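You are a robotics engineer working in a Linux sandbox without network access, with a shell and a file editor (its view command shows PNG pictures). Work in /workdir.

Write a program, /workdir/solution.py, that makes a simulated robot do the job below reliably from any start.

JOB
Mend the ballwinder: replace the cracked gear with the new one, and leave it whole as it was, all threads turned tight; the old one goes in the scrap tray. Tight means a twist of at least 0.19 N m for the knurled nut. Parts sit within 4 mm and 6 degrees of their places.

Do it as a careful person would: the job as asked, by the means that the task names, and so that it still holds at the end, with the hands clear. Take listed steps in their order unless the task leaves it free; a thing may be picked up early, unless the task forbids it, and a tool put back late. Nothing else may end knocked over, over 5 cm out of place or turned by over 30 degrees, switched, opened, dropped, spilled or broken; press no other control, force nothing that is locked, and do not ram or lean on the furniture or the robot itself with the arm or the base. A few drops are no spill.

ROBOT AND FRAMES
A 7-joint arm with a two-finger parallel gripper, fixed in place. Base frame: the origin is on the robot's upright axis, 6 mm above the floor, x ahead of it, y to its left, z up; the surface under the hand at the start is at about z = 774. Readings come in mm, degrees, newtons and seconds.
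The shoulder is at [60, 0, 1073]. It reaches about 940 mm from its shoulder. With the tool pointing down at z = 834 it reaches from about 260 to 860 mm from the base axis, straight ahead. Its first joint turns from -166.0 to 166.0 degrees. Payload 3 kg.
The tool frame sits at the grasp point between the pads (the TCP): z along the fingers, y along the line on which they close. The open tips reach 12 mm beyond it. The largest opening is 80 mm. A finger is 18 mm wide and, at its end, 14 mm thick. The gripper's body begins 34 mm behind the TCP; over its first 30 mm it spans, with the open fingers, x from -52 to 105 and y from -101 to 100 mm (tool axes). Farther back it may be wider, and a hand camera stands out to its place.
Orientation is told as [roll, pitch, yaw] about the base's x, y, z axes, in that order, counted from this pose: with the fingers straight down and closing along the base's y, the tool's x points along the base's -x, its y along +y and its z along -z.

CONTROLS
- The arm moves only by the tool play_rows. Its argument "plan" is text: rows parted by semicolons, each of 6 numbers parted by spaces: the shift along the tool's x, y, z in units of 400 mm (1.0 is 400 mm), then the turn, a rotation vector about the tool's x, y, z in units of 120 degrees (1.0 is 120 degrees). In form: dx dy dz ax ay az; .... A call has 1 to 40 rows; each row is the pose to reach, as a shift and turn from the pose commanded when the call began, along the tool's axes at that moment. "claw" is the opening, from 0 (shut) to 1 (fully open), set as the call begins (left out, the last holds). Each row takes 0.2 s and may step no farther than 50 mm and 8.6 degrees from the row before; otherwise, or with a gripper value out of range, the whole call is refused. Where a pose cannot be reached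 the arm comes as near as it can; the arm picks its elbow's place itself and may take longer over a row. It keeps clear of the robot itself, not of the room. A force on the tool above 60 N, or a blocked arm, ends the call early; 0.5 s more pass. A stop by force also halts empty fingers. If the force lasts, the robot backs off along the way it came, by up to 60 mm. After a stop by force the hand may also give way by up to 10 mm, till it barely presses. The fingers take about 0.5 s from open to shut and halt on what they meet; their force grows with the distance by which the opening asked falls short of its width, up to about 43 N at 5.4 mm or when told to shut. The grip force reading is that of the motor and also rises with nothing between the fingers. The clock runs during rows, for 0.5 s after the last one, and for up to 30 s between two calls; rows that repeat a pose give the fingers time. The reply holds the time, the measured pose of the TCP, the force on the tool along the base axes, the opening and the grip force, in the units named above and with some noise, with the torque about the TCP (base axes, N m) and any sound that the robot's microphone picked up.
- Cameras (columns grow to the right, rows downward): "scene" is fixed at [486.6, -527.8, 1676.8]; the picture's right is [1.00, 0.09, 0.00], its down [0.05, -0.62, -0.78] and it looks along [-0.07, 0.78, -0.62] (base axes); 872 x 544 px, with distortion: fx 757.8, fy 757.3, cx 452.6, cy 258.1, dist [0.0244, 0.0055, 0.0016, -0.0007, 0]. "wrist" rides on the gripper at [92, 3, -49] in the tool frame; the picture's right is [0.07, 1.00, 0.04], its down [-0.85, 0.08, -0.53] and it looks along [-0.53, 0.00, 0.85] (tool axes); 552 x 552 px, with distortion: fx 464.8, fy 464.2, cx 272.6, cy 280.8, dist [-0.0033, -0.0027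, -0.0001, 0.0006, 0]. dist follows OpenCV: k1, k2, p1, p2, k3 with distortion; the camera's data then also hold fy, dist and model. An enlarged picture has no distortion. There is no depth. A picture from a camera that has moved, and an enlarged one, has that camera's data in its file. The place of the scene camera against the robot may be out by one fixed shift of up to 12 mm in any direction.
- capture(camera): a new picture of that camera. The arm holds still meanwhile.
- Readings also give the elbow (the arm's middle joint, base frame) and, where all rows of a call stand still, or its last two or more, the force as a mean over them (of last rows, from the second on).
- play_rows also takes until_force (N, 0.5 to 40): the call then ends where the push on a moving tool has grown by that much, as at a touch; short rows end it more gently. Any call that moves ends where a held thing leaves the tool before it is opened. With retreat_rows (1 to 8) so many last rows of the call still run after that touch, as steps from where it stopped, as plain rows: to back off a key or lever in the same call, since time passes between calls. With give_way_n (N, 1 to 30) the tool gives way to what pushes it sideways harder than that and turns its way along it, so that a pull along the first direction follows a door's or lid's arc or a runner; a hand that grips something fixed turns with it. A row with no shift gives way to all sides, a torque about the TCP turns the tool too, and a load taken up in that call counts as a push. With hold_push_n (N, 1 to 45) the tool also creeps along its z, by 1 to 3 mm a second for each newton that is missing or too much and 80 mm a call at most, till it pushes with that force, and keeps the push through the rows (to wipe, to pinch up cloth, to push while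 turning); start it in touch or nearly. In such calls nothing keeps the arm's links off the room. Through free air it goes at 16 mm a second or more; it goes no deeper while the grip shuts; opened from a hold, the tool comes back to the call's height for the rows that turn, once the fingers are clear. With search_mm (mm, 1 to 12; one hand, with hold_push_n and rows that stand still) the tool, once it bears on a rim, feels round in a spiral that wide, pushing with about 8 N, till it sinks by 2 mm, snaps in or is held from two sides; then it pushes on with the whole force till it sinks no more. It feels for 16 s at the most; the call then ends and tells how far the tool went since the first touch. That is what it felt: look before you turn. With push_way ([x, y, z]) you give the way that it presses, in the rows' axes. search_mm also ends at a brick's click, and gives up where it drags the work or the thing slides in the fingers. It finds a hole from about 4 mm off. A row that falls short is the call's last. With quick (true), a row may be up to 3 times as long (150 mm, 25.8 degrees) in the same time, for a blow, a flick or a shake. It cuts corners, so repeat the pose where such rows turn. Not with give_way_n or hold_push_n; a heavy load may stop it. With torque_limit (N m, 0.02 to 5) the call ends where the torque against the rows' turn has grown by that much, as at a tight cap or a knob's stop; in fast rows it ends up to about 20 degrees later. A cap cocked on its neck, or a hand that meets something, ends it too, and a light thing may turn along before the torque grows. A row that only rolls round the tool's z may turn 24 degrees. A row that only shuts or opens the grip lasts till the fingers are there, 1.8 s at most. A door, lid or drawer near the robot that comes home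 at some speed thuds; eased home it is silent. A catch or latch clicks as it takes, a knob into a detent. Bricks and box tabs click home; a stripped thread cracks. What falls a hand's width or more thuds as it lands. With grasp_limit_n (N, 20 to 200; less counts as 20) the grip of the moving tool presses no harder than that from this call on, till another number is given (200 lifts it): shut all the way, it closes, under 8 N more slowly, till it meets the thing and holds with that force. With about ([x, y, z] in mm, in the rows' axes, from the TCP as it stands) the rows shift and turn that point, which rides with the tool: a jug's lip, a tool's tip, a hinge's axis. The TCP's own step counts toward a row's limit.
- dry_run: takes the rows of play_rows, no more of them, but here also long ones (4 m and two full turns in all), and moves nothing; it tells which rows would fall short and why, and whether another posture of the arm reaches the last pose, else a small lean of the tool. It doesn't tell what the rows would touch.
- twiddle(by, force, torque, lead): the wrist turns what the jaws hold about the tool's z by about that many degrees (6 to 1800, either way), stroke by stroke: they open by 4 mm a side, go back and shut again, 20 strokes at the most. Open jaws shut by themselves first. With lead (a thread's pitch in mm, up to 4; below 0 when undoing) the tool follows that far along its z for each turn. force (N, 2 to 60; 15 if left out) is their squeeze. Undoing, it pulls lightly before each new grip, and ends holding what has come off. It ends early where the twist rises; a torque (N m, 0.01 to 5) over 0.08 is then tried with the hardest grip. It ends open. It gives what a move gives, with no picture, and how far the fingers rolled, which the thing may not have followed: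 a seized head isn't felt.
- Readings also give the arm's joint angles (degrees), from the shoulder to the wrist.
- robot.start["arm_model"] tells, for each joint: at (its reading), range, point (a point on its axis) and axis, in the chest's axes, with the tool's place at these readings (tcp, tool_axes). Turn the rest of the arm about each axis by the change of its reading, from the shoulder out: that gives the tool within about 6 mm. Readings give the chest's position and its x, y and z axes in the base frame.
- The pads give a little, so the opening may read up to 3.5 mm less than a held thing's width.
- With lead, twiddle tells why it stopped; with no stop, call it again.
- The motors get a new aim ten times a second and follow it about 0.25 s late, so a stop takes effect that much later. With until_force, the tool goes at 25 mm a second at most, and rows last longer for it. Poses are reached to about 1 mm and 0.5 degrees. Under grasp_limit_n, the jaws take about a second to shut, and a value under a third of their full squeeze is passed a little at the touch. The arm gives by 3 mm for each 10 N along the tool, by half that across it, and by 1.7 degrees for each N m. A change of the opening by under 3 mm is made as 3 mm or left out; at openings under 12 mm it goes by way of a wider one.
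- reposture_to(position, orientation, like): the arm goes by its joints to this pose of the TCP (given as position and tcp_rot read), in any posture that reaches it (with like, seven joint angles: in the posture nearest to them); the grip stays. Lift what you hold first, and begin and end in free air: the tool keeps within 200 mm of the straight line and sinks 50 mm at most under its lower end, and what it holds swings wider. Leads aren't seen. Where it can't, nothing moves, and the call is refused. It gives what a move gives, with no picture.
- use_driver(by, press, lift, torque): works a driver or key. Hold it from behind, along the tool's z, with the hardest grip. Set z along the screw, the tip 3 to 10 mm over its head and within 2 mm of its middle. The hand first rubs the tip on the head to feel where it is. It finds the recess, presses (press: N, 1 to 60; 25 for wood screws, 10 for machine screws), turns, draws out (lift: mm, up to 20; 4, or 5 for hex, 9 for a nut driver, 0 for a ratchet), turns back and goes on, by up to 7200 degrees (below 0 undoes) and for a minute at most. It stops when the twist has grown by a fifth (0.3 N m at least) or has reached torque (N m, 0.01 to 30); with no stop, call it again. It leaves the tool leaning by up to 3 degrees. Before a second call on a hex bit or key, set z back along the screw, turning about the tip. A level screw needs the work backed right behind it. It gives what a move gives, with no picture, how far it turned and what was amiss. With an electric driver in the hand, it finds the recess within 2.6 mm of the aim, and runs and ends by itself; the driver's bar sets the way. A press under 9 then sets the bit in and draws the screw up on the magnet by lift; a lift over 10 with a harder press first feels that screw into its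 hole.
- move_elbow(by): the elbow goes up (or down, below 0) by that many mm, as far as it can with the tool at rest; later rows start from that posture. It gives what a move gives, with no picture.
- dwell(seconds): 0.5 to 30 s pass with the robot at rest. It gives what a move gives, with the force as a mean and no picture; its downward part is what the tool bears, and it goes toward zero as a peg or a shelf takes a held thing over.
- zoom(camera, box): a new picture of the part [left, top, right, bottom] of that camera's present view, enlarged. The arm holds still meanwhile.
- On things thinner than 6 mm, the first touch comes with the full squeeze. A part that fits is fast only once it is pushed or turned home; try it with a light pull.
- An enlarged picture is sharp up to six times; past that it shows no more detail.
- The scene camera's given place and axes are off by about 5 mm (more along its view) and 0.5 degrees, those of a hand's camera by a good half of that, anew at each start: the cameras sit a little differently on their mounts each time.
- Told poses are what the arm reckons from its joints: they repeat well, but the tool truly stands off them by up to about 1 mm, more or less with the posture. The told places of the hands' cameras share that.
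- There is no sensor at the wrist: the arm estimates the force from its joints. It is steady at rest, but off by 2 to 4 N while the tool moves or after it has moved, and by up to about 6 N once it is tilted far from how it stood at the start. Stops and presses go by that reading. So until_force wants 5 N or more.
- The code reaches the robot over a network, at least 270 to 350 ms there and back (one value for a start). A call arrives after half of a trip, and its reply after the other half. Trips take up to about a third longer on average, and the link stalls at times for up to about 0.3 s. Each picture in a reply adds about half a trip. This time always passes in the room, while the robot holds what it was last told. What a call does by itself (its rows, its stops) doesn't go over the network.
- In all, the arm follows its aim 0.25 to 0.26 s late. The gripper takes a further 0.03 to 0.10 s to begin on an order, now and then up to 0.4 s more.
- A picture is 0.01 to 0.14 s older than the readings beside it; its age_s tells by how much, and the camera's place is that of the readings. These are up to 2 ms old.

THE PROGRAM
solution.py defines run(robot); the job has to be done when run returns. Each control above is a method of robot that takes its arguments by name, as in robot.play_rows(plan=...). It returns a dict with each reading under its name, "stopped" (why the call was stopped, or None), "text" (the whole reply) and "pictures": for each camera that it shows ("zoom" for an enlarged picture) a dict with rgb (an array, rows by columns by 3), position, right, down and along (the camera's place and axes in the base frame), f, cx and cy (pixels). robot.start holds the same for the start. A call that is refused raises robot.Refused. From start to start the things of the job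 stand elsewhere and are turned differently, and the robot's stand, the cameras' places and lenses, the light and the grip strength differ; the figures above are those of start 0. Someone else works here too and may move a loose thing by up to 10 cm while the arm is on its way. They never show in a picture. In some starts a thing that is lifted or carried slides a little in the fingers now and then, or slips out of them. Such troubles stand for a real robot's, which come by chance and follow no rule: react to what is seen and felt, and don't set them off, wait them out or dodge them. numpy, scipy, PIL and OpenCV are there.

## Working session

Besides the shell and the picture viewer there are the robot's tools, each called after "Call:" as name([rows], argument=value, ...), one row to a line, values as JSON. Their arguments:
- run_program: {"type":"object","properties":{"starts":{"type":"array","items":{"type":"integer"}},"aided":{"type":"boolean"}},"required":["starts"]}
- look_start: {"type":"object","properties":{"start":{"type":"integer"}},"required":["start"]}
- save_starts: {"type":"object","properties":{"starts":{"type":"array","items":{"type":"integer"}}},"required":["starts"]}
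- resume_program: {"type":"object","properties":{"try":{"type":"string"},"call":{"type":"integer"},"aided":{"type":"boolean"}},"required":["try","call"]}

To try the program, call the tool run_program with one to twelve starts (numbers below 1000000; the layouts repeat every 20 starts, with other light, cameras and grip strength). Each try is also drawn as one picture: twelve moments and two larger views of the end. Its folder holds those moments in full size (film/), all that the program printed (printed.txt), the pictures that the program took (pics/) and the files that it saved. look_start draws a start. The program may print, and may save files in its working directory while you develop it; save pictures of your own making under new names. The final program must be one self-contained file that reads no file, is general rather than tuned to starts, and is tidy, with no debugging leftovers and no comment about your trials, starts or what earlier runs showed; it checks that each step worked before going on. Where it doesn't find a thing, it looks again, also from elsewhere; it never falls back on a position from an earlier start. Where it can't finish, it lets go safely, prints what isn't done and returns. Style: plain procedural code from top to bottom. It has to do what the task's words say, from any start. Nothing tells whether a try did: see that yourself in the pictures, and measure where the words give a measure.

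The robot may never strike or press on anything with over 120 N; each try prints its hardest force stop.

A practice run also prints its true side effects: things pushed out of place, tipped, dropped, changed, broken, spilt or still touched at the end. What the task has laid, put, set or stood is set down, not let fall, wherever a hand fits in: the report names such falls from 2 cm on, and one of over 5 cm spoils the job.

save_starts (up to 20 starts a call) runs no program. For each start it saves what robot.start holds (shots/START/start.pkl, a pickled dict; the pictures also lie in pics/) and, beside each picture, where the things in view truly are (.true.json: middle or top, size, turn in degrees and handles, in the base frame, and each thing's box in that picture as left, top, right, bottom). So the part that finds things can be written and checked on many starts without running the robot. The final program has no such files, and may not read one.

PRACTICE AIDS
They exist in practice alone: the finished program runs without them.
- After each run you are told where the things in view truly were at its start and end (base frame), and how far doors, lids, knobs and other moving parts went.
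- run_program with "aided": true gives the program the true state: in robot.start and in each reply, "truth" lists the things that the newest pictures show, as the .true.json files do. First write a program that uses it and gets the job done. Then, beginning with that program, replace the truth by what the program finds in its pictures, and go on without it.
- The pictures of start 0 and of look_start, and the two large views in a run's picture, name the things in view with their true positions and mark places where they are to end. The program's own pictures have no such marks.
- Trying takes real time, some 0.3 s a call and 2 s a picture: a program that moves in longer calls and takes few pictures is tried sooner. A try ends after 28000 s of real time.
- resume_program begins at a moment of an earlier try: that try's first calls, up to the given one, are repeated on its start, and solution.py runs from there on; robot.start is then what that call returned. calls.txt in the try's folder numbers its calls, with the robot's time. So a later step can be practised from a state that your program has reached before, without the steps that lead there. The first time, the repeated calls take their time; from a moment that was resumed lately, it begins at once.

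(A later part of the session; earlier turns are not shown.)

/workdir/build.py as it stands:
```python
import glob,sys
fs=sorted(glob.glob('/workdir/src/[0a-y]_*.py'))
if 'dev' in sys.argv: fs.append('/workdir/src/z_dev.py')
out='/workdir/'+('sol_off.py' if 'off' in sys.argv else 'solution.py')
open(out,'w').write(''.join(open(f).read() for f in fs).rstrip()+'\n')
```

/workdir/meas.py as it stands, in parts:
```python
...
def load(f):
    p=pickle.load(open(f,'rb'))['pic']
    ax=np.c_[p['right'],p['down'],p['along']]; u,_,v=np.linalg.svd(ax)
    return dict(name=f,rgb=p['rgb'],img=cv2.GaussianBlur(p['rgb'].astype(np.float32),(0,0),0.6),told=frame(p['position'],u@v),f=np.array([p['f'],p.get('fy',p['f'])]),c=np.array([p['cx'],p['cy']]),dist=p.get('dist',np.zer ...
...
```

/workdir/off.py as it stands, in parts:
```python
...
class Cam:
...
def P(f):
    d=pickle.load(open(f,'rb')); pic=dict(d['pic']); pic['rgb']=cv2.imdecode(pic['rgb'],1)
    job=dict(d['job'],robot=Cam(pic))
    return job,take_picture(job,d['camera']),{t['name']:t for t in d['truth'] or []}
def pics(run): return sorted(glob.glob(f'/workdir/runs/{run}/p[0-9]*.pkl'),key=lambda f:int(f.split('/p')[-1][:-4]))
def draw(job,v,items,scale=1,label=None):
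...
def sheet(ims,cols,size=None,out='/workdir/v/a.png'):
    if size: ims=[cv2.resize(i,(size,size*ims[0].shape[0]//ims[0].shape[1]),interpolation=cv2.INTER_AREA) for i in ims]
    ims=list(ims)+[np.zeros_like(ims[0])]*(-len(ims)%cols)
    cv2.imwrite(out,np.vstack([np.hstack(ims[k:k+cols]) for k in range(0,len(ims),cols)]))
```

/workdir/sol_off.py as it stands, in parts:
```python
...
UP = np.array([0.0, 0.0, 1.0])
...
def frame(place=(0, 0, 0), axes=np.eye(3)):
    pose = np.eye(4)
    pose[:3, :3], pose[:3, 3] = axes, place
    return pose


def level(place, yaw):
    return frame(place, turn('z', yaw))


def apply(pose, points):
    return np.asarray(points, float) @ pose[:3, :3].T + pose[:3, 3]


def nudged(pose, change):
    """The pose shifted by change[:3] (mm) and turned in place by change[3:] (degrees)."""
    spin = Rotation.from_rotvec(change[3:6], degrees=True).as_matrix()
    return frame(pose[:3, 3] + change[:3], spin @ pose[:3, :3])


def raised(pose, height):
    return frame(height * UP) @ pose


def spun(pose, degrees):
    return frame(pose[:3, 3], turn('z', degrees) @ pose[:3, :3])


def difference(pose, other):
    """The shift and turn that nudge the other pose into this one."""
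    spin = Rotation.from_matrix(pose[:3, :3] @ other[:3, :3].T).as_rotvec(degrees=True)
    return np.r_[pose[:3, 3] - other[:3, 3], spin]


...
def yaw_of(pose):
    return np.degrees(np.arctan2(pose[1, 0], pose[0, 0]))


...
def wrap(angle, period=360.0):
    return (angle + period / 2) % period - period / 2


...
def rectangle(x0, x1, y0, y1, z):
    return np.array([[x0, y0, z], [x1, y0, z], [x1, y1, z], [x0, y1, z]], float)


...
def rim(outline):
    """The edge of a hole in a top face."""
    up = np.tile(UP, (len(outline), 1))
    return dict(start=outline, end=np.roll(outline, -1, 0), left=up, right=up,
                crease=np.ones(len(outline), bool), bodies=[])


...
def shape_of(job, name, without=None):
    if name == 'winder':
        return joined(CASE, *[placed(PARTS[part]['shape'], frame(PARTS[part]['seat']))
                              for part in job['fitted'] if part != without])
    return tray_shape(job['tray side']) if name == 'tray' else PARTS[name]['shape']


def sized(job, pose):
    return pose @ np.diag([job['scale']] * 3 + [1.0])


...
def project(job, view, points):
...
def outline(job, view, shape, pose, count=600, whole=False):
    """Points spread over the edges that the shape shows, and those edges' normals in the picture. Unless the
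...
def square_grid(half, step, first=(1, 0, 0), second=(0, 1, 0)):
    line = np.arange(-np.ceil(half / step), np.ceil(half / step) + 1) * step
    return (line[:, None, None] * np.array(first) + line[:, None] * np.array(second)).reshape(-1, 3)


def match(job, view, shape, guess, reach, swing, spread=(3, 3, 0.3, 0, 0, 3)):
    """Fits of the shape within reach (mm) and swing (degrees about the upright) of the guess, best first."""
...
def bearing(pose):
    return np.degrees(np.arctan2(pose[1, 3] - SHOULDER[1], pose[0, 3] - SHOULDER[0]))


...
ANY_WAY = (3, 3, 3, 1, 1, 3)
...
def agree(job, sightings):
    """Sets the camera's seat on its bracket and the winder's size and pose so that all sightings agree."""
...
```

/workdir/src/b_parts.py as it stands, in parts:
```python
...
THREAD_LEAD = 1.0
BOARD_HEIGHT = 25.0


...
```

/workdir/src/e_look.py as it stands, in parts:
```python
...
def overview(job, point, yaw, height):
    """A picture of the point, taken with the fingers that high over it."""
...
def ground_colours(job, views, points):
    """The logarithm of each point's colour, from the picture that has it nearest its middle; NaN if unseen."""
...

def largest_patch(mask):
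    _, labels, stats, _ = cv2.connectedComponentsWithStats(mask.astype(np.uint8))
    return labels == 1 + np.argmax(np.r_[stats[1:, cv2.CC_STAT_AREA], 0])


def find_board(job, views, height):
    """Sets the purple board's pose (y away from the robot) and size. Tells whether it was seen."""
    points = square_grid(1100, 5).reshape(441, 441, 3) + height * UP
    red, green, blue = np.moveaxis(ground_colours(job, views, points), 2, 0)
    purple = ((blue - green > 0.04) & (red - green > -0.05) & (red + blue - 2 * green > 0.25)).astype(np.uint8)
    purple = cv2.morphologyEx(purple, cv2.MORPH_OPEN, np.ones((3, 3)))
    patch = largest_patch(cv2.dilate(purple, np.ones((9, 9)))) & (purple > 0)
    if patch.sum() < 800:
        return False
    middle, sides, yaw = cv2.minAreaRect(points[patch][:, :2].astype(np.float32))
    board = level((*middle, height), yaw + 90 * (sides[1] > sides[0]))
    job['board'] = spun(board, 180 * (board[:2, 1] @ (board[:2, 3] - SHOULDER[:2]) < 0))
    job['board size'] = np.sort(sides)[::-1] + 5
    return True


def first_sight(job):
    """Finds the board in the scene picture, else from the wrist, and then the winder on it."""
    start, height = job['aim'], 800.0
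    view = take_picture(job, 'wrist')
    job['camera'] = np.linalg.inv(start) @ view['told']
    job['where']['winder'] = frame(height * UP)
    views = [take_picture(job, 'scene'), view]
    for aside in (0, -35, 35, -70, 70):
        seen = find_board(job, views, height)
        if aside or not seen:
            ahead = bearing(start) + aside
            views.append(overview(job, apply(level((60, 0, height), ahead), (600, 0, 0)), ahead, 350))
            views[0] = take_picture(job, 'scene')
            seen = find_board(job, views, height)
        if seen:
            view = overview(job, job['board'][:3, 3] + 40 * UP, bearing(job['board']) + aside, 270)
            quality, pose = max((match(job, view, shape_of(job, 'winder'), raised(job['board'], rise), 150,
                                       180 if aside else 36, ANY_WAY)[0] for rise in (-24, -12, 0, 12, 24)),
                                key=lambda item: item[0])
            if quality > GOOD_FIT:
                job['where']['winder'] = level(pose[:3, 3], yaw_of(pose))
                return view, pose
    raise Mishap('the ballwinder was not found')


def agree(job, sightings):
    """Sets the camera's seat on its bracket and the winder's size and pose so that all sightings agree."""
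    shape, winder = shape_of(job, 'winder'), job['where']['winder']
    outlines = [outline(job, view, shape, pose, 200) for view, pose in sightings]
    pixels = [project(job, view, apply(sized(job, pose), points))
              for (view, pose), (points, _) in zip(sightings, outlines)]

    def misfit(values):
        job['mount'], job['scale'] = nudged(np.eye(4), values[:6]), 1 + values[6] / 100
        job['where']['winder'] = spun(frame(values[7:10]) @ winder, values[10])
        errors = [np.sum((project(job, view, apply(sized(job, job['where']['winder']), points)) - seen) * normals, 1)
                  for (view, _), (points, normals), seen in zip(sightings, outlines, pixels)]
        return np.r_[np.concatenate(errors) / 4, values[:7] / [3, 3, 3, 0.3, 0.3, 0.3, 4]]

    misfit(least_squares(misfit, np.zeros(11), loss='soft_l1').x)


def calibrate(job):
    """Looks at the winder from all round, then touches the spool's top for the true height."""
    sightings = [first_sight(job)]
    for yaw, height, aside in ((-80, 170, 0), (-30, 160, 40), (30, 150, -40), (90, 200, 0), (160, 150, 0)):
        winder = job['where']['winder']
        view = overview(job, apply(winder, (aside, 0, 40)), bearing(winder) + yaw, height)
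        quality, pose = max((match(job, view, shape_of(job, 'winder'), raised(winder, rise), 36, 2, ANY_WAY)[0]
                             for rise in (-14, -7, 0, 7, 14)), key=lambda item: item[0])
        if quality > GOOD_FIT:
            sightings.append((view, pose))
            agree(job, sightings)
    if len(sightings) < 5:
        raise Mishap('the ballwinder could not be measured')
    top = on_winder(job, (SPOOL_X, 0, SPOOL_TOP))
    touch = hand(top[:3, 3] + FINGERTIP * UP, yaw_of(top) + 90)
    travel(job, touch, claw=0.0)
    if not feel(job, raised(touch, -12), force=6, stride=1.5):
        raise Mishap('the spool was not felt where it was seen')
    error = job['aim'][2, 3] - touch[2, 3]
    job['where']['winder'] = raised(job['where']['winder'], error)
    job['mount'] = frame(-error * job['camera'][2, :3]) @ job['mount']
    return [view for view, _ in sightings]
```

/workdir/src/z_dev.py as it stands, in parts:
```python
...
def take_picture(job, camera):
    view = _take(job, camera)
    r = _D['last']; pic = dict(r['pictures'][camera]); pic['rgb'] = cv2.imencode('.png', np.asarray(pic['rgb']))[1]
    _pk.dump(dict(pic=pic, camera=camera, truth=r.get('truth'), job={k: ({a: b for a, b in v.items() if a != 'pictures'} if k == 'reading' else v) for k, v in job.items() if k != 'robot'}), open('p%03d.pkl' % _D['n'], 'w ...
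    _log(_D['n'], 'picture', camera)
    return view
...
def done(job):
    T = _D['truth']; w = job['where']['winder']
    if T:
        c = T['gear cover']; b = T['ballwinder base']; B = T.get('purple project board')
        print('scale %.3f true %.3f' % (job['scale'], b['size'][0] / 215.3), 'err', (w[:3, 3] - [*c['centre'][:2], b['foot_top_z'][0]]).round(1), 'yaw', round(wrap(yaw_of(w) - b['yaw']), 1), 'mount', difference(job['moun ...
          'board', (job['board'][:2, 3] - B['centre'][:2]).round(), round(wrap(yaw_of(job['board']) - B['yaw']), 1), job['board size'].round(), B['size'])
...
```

View /workdir/v/a.png

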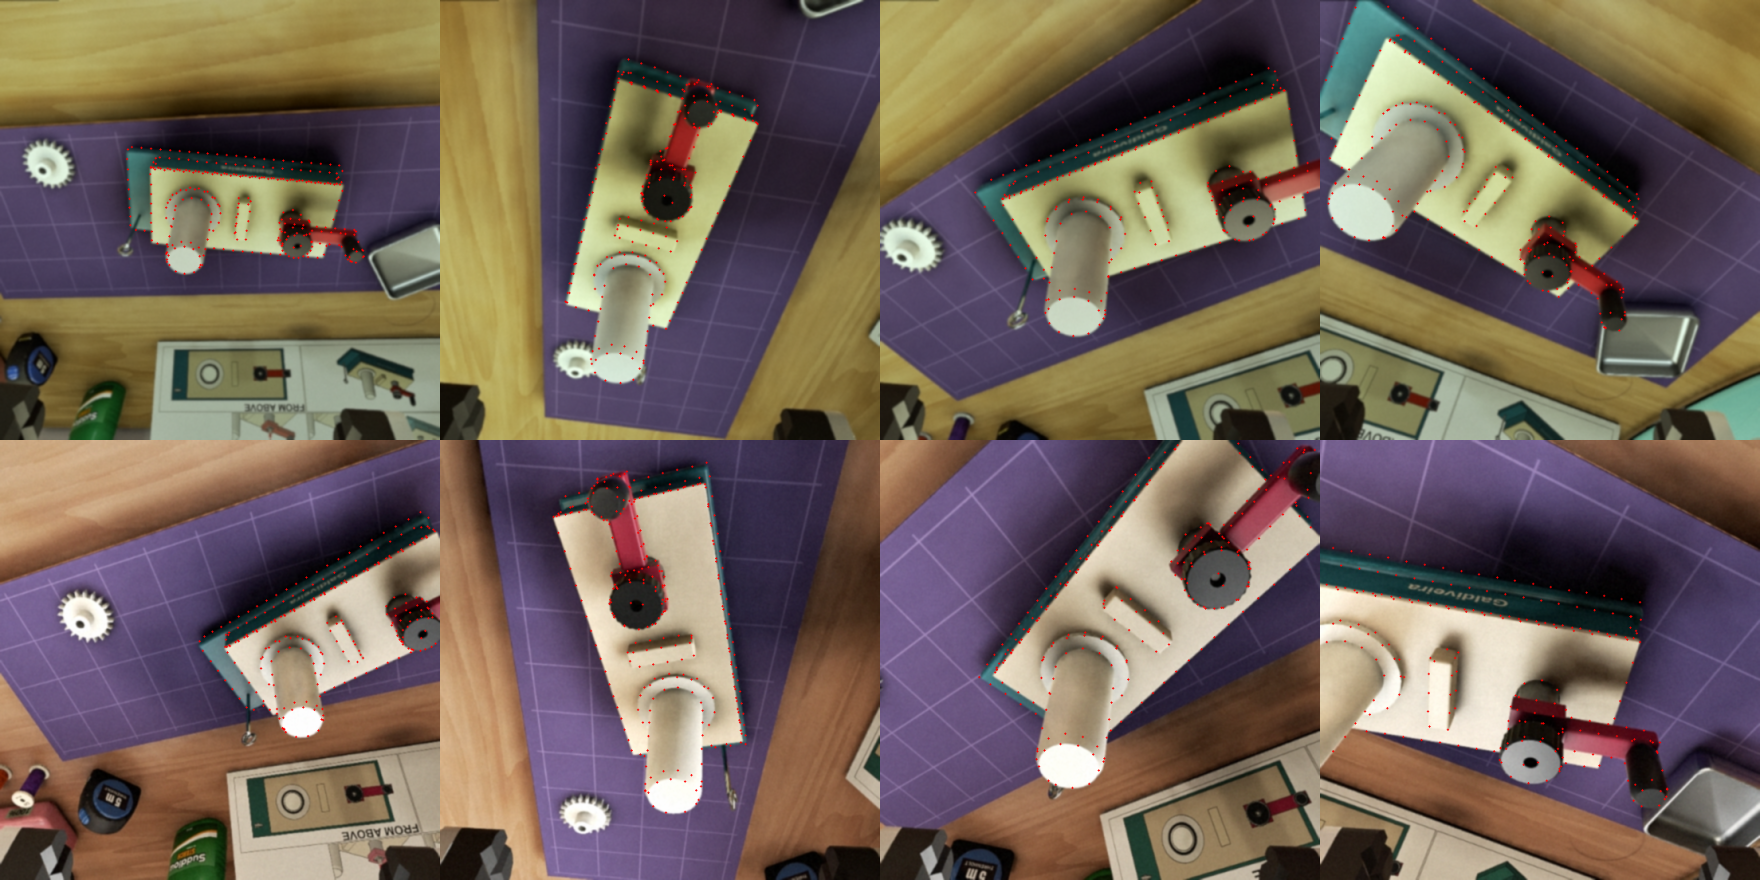

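```bash
cd /workdir && cat > t3.py <<'EOF'
from off import *
for r in ('013_start0','013_start1'):
    ss=[]
    for f in pics(r)[2:8]:
        job,v,T=P(f); b=T['ballwinder base']; c=T['gear cover']
        job['mount']=np.eye(4); job['scale']=1.0
        g=level((*c['centre'][:2],b['foot_top_z'][0]),b['yaw']); sh=shape_of(job,'winder')
        q,p=max((match(job,v,sh,raised(g,h),25,2,ANY_WAY)[0] for h in (0,8)),key=lambda x:x[0])
        print(f[-8:],round(q,2),difference(p,g).round(1)); ss.append((v,p))
    job['where']['winder']=g
    agree(job,ss); print(job['scale'],b['size'][0]/215.3,difference(job['mount'],np.eye(4)).round(2),difference(job['where']['winder'],g).round(2))
EOF
python3 t3.py
```

```text
p004.pkl 0.64 [ 4.7  2.7  2.8  0.2 -0.3  0.3]
p006.pkl 0.68 [ 3.2 -4.4  2.7 -0.4 -0.3  0.3]
p008.pkl 0.64 [ 5.  -0.1  2.5  0.1 -0.4  0.3]
p010.pkl 0.63 [ 2.8  4.6  2.4  0.2 -0.2  0.3]
p012.pkl 0.72 [-3.3  4.5  2.8  0.2  0.2  0.3]
p014.pkl 0.65 [-5.3 -1.   2.6 -0.2  0.1  0.2]
0.9981501451450961 1.0032512772875057 [ 1.65 -3.46 -1.58  0.24 -0.05  0.11] [-0.3  -0.04  1.96  0.    0.    0.15]
p004.pkl 0.69 [-0.3 -8.2 14.3 -0.2 -0.1  0.2]
p006.pkl 0.78 [-4.2 -1.1 12.7 -0.4  0.1 -0.1]
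p008.pkl 0.81 [-1.2 -4.6 11.9 -0.4 -0.1 -0.1]
p010.pkl 0.8 [ 0.5 -2.6 10.3 -0.1 -0.5 -0.2]
p012.pkl 0.78 [ 4.2 -0.9 12.5  0.1 -0.2 -0.1]
p014.pkl 0.74 [ 0.9  3.1 11.1  0.1  0.  -0.2]
1.0355571864961972 1.0404087320018578 [ 2.57 -1.5  -1.34  0.06  0.27  0.12] [-0.3  -0.19  2.95  0.    0.   -0.09]
```

```bash
cd /workdir && python3 - <<'EOF'
p='src/e_look.py'; s=open(p).read()
s=s.replace("                return view, pose\n","                return sighting(job, view, pose)\n")
s=s.replace("sightings.append((view, pose))","sightings.append(sighting(job, view, pose))")
s=s.replace("return [view for view, _ in sightings]","return [view for view, *_ in sightings]")
a=s.index('def agree'); b=s.index('def calibrate')
s=s[:a]+'''def agree(job, sightings):
    """Sets the camera's seat on its bracket and the winder's size and pose so that all sightings agree."""
    winder = job['where']['winder']

    def misfit(values):
        job['mount'], job['scale'] = nudged(np.eye(4), values[:6]), 1 + values[6] / 100
        job['where']['winder'] = spun(frame(values[7:10]) @ winder, values[10])
        errors = [np.sum((project(job, view, apply(sized(job, job['where']['winder']), points)) - pixels) * normals, 1)
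                  for view, points, normals, pixels in sightings]
        return np.r_[np.concatenate(errors) / 4, values[:7] / [3, 3, 3, 0.3, 0.3, 0.3, 4]]

    misfit(least_squares(misfit, np.zeros(11), loss='soft_l1').x)


'''+s[b:]
s=s.replace('''def first_sight(job):''','''def sighting(job, view, pose):
    points, normals = outline(job, view, shape_of(job, 'winder'), pose, 300)
    return view, points, normals, project(job, view, apply(sized(job, pose), points))


def first_sight(job):''')
open(p,'w').write(s)
p='src/z_dev.py'; s=open(p).read()
s=s.replace("b['size'][0] / 215.3","c['size'][0] / 180")
open(p,'w').write(s)
EOF
cat > t4.py <<'EOF'
from off import *
ims=[]
for n in range(20):
    s=pickle.load(open(f'shots/{n}/start.pkl','rb'))
    T={t['name']:t for t in json.load(open(f'shots/{n}/pics/000_scene.true.json'))['things']} if isinstance(json.load(open(f'shots/{n}/pics/000_scene.true.json')),dict) else {t['name']:t for t in json.load(open(f'shots/{n}/pics/000_scene.true.json'))}
    job=dict(robot=Cam(s['pictures']['scene']),reading=s,mount=np.eye(4),scale=1)
    v=take_picture(job,'scene'); ok=find_board(job,[v],800.); B=T.get('purple project board')
    print(n,ok,ok and ((job['board'][:2,3]-B['centre'][:2]).round(),round(wrap(yaw_of(job['board'])-B['yaw'])),job['board size'].round()),B['size'], (apply(np.linalg.inv(level(B['centre'],B['yaw'])),T['gear cover']['centre'])[:2].round()))
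EOF
python3 t4.py
```

```text
Traceback (most recent call last):
  File "/workdir/t4.py", line 8, in <module>
    print(n,ok,ok and ((job['board'][:2,3]-B['centre'][:2]).round(),round(wrap(yaw_of(job['board'])-B['yaw'])),job['board size'].round()),B['size'], (apply(np.linalg.inv(level(B['centre'],B['yaw'])),T['gear cover']['centre'])[:2].round()))
                                           ~^^^^^^^^^^
TypeError: 'NoneType' object is not subscriptable
```

```bash
cd /workdir && cat > t4.py <<'EOF'
from off import *
ims=[]
for n in range(20):
    s=pickle.load(open(f'shots/{n}/start.pkl','rb'))
    J=json.load(open(f'shots/{n}/pics/000_scene.true.json')); J=J['things'] if isinstance(J,dict) else J
    T={t['name']:t for t in J}
    job=dict(robot=Cam(s['pictures']['scene']),reading=s,mount=np.eye(4),scale=1)
    v=take_picture(job,'scene'); ok=find_board(job,[v],800.); c=T['gear cover']
    print(n,ok,ok and (apply(np.linalg.inv(job['board']),c['centre'])[:2].round(),round(wrap(c['yaw']-yaw_of(job['board']))),job['board size'].round()))
    x,y=job['board size']/2
    ims.append(draw(job,v,[(rim(rectangle(-x,x,-y,y,0)),job['board'])],label=str(n)))
sheet(ims,4,450)
EOF
python3 t4.py
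```

```text
0 True (array([-26., -16.]), -8, array([590., 230.]))
1 True (array([-117.,    5.]), 12, array([731., 262.]))
2 True (array([-34., -66.]), 3, array([676., 238.]))
3 True (array([-45.,  29.]), -19, array([595., 223.]))
4 True (array([-65., -12.]), -21, array([664., 253.]))
5 True (array([-43.,  -2.]), 11, array([591., 229.]))
6 True (array([-39., -12.]), -16, array([580., 227.]))
7 True (array([-45.,  -8.]), 5, array([604., 221.]))
8 True (array([-88., -68.]), -14, array([634., 296.]))
9 True (array([-33.,  19.]), -23, array([589., 225.]))
10 True (array([-52., -18.]), 19, array([600., 276.]))
11 True (array([-46.,  -9.]), 22, array([579., 235.]))
12 True (array([-64., -14.]), -2, array([683., 230.]))
13 True (array([-64., -37.]), 24, array([644., 251.]))
14 True (array([-41., -51.]), -5, array([592., 230.]))
15 True (array([-64.,  30.]), -4, array([640., 225.]))
16 True (array([-18., -47.]), -5, array([610., 275.]))
17 True (array([-38., -35.]), 0, array([612., 219.]))
18 True (array([-71.,   2.]), 7, array([677., 256.]))
19 True (array([-14.,   3.]), 21, array([600., 224.]))
```

View /workdir/v/a.png

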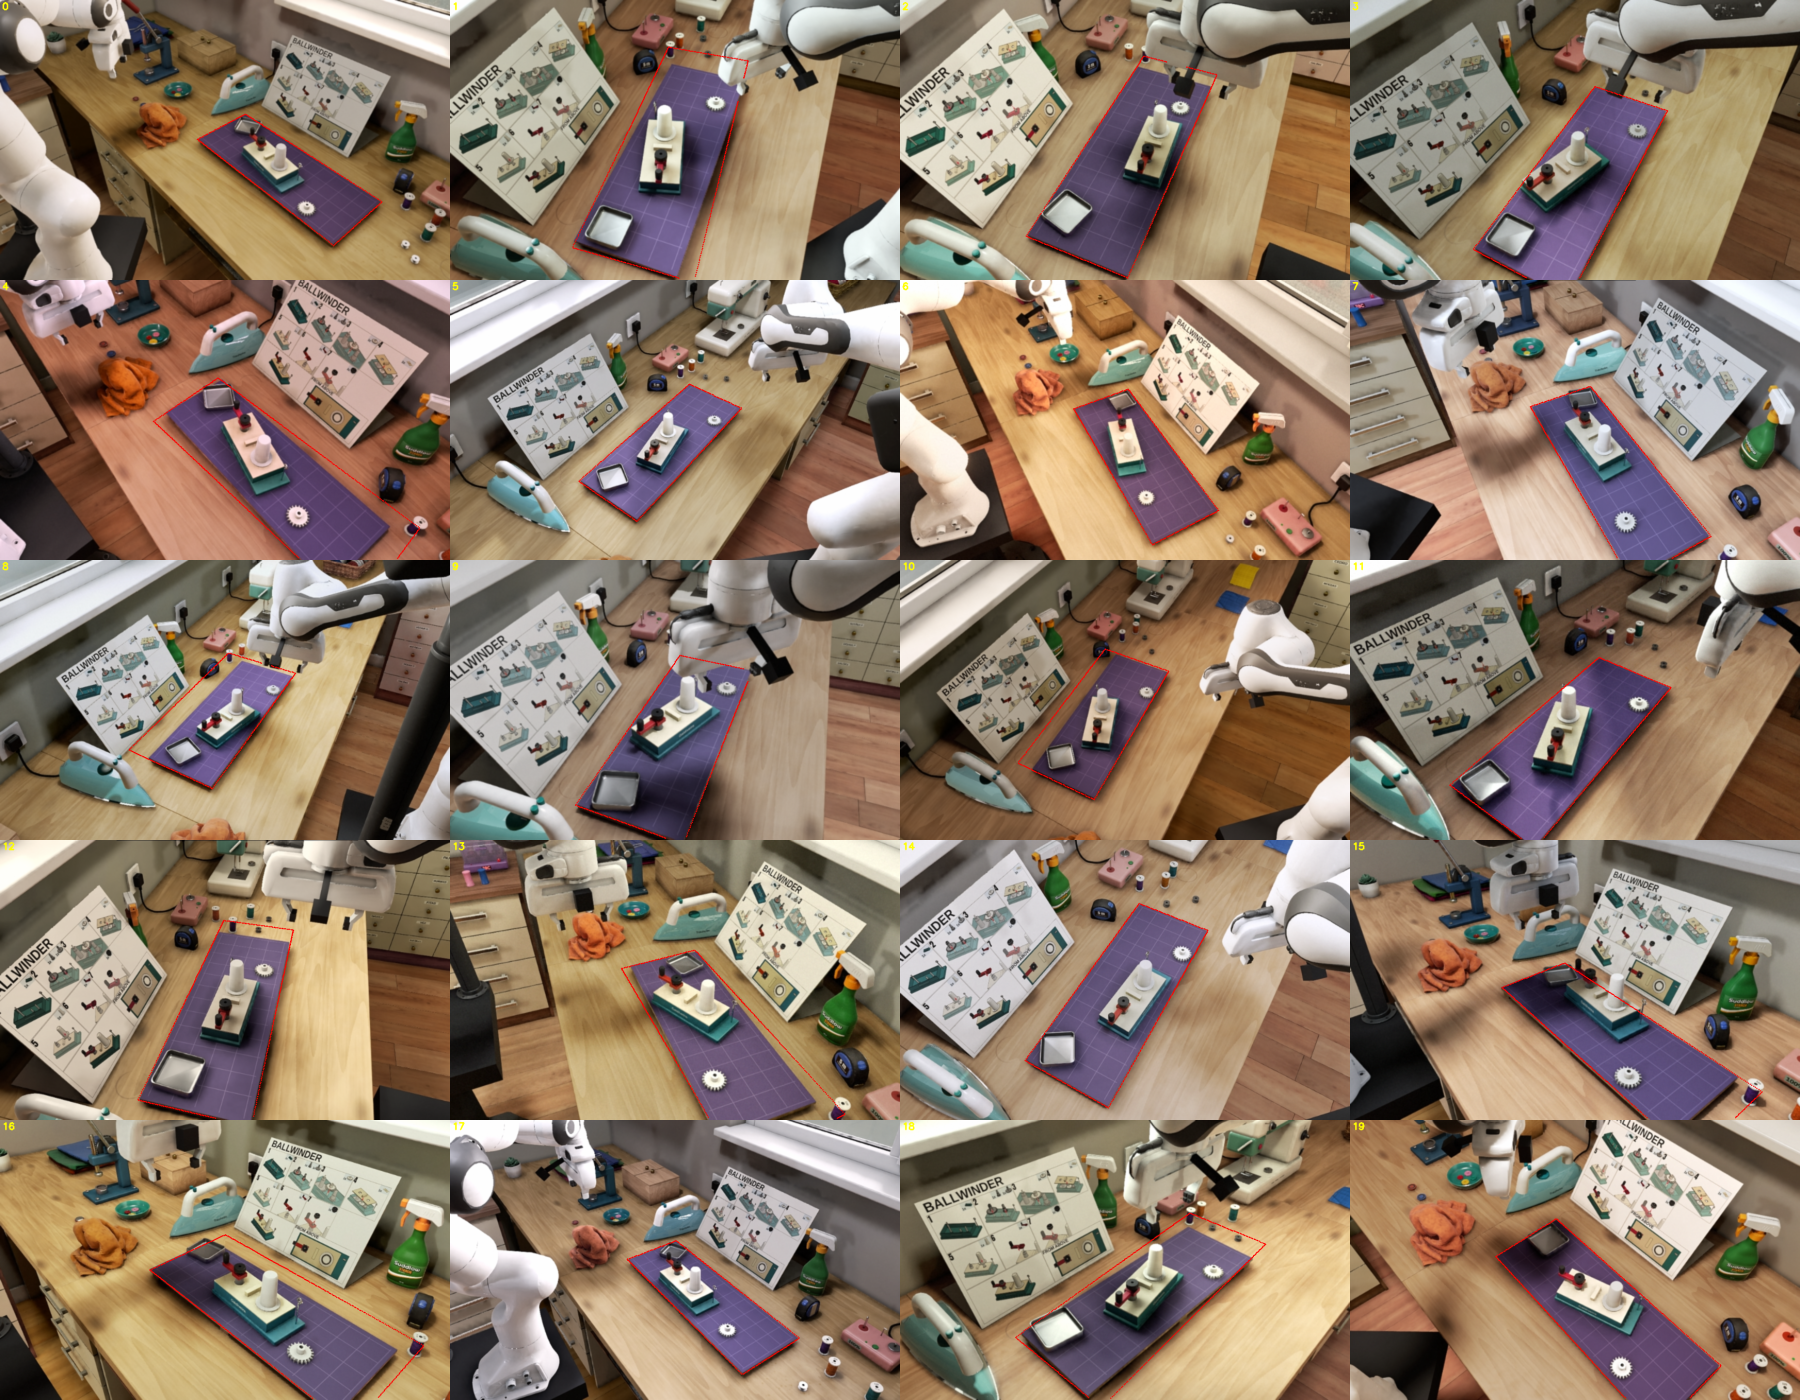

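```bash
cd /workdir && python3 - <<'EOF'
p='src/e_look.py'; s=open(p).read()
a=s.index('def largest_patch'); b=s.index("    middle, sides, yaw = cv2.minAreaRect")
s=s[:a]+'''def find_board(job, views, height):
    """Sets the purple board's pose (y away from the robot) and size. Tells whether it was seen."""
    points = square_grid(1100, 5).reshape(441, 441, 3) + height * UP
    red, green, blue = np.moveaxis(ground_colours(job, views, points), 2, 0)
    tint = np.nan_to_num(np.minimum(blue - green, red - green + 0.3), nan=-1).clip(-0.3)
    broad = cv2.blur(tint, (21, 21))
    purple = cv2.morphologyEx((tint > broad.max() - 0.25).astype(np.uint8), cv2.MORPH_OPEN, np.ones((3, 3)))
    near = np.linalg.norm(points - points.reshape(-1, 3)[np.argmax(broad)], axis=2) < 600
    _, labels, stats, _ = cv2.connectedComponentsWithStats(purple * near)
    patch = (labels > 0) & (stats[labels, cv2.CC_STAT_AREA] > 400)
    if broad.max() < 0.1 or patch.sum() < 800:
        return False
'''+s[b:]
a=s.index('def first_sight'); b=s.index("            view = overview(job, job['board'][:3, 3]")
s=s[:a]+'''def first_sight(job):
    """Finds the board in the scene picture, else by looking round with the wrist, and then the winder on it."""
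    start, height = job['aim'], TABLE_HEIGHT + BOARD_HEIGHT
    views = [take_picture(job, 'wrist')]
    job['camera'] = np.linalg.inv(start) @ views[0]['told']
    job['where']['winder'] = frame(height * UP)
    for aside in (0, 5, -35, 35, -70, 70):
        if aside:
            ahead = bearing(start) + aside
            views.append(overview(job, apply(level((60, 0, height), ahead), (600, 0, 0)), ahead, 350))
        if find_board(job, views if aside else [take_picture(job, 'scene')], height):
'''+s[b:]
s=s.replace("180 if aside else 36","180 if aside else 40")
open(p,'w').write(s)
p='src/b_parts.py'; s=open(p).read()
s=s.replace("BOARD_HEIGHT = 25.0\n","BOARD_HEIGHT = 24.0\nTABLE_HEIGHT = 774.0  # only to aim the first look\n")
open(p,'w').write(s)
EOF
cat >> t4.py <<'EOF'
for r in ('013_start0','013_start2','013_start3'):
    X=[P(f) for f in pics(r)]; job=X[-1][0]; job['mount']=np.eye(4); B=X[-1][2]['purple project board']
    ok=find_board(job,[v for _,v,_ in X if v['camera']=='wrist'],B['foot_top_z'][1])
    print((job['board'][:2,3]-B['centre'][:2]).round(),round(wrap(yaw_of(job['board'])-B['yaw'])),job['board size'].round(),B['size'])
EOF
python3 t4.py | tr '\n' ';' | sed 's/array//g; s/True//g'
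```

```text
0  (([-26., -16.]), -8, ([588., 229.]));1  (([-76.,   0.]), 15, ([640., 237.]));2  (([ -7., -66.]), 3, ([621., 238.]));3  (([-45.,  29.]), -19, ([594., 222.]));4  (([-40., -15.]), -16, ([608., 216.]));5  (([-43.,  -2.]), 11, ([590., 228.]));6  (([-39., -12.]), -16, ([580., 227.]));7  (([-45.,  -8.]), 5, ([602., 220.]));8  (([-76., -33.]), -14, ([610., 222.]));9  (([-34.,  19.]), -23, ([590., 225.]));10  (([-49.,   7.]), 19, ([593., 225.]));11  (([-46.,  -8.]), 22, ([579., 232.]));12  (([-30., -15.]), -2, ([614., 230.]));13  (([1220.,  411.]), 24, ([245., 200.]));14  (([-42., -51.]), -5, ([590., 229.]));15  (([-39.,  32.]), -4, ([590., 220.]));16  (([ -3., -19.]), -5, ([580., 220.]));17  (([-38., -35.]), 0, ([610., 217.]));18  (([-37.,   3.]), 11, ([595., 220.]));19  (([-15.,   4.]), 21, ([600., 223.]));Traceback (most recent call last):
  File "/workdir/t4.py", line 14, in <module>
    X=[P(f) for f in pics(r)]; job=X[-1][0]; job['mount']=np.eye(4); B=X[-1][2]['purple project board']
                                                                       ~~~~~~~~^^^^^^^^^^^^^^^^^^^^^^^^
KeyError: 'purple project board'
```

```bash
cd /workdir && python3 - <<'EOF'
p='src/e_look.py'; s=open(p).read()
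a=s.index('    tint = np.nan_to_num'); b=s.index("    middle, sides, yaw = cv2.minAreaRect")
s=s[:a]+'''    tint = np.nan_to_num(np.minimum(blue - green, red - green + 0.3), nan=-1)
    broad = cv2.blur(tint.clip(0, 0.3), (71, 71)) * (np.linalg.norm(points[..., :2], axis=2) < 880)
    near = np.linalg.norm(points - points.reshape(-1, 3)[np.argmax(broad)], axis=2) < 550
    purple = near & (tint > max(0.0, np.sort(tint[near])[-1500] - 0.2))
    purple = cv2.morphologyEx(purple.astype(np.uint8), cv2.MORPH_OPEN, np.ones((3, 3)))
    _, labels, stats, _ = cv2.connectedComponentsWithStats(purple)
    patch = (labels > 0) & (stats[labels, cv2.CC_STAT_AREA] > 400)
    if patch.sum() < 1500:
        return False
'''+s[b:]
open(p,'w').write(s)
EOF
sed -i "s/B=X\[-1\]\[2\]\['purple project board'\]/B=X[2][2]['purple project board']/" t4.py; python3 t4.py | tr '\n' ';' | sed 's/array//g; s/True//g'
```

```text
0  (([-26., -15.]), -8, ([587., 228.]));1  (([-75.,   0.]), 15, ([638., 236.]));2  (([ -7., -66.]), 3, ([620., 238.]));3  (([-45.,  29.]), -19, ([593., 221.]));4  (([-41., -15.]), -16, ([607., 216.]));5  (([-43.,  -2.]), 11, ([588., 227.]));6  (([-39., -11.]), -16, ([580., 226.]));7  (([-45.,  -8.]), 5, ([602., 218.]));8  (([-76., -33.]), -14, ([608., 221.]));9  (([-33.,  19.]), -23, ([589., 224.]));10  (([-48.,   7.]), 19, ([592., 224.]));11  (([-46.,  -8.]), 22, ([578., 231.]));12  (([-29., -15.]), -2, ([613., 230.]));13  (([-39., -37.]), 28, ([593., 226.]));14  (([-42., -51.]), -5, ([590., 229.]));15  (([-39.,  32.]), -4, ([590., 220.]));16  (([ -3., -19.]), -5, ([580., 220.]));17  (([-38., -35.]), 0, ([609., 216.]));18  (([-37.,   3.]), 11, ([595., 220.]));19  (([-14.,   4.]), 22, ([599., 222.]));[2. 2.] 0 [592. 239.] [590.0, 229.0, 24.0];[ 4. -5.] -1 [603. 231.] [604.0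, 229.0, 24.0];[-1. -4.] 0 [592. 220.] [591.0, 218.0, 23.0];
```

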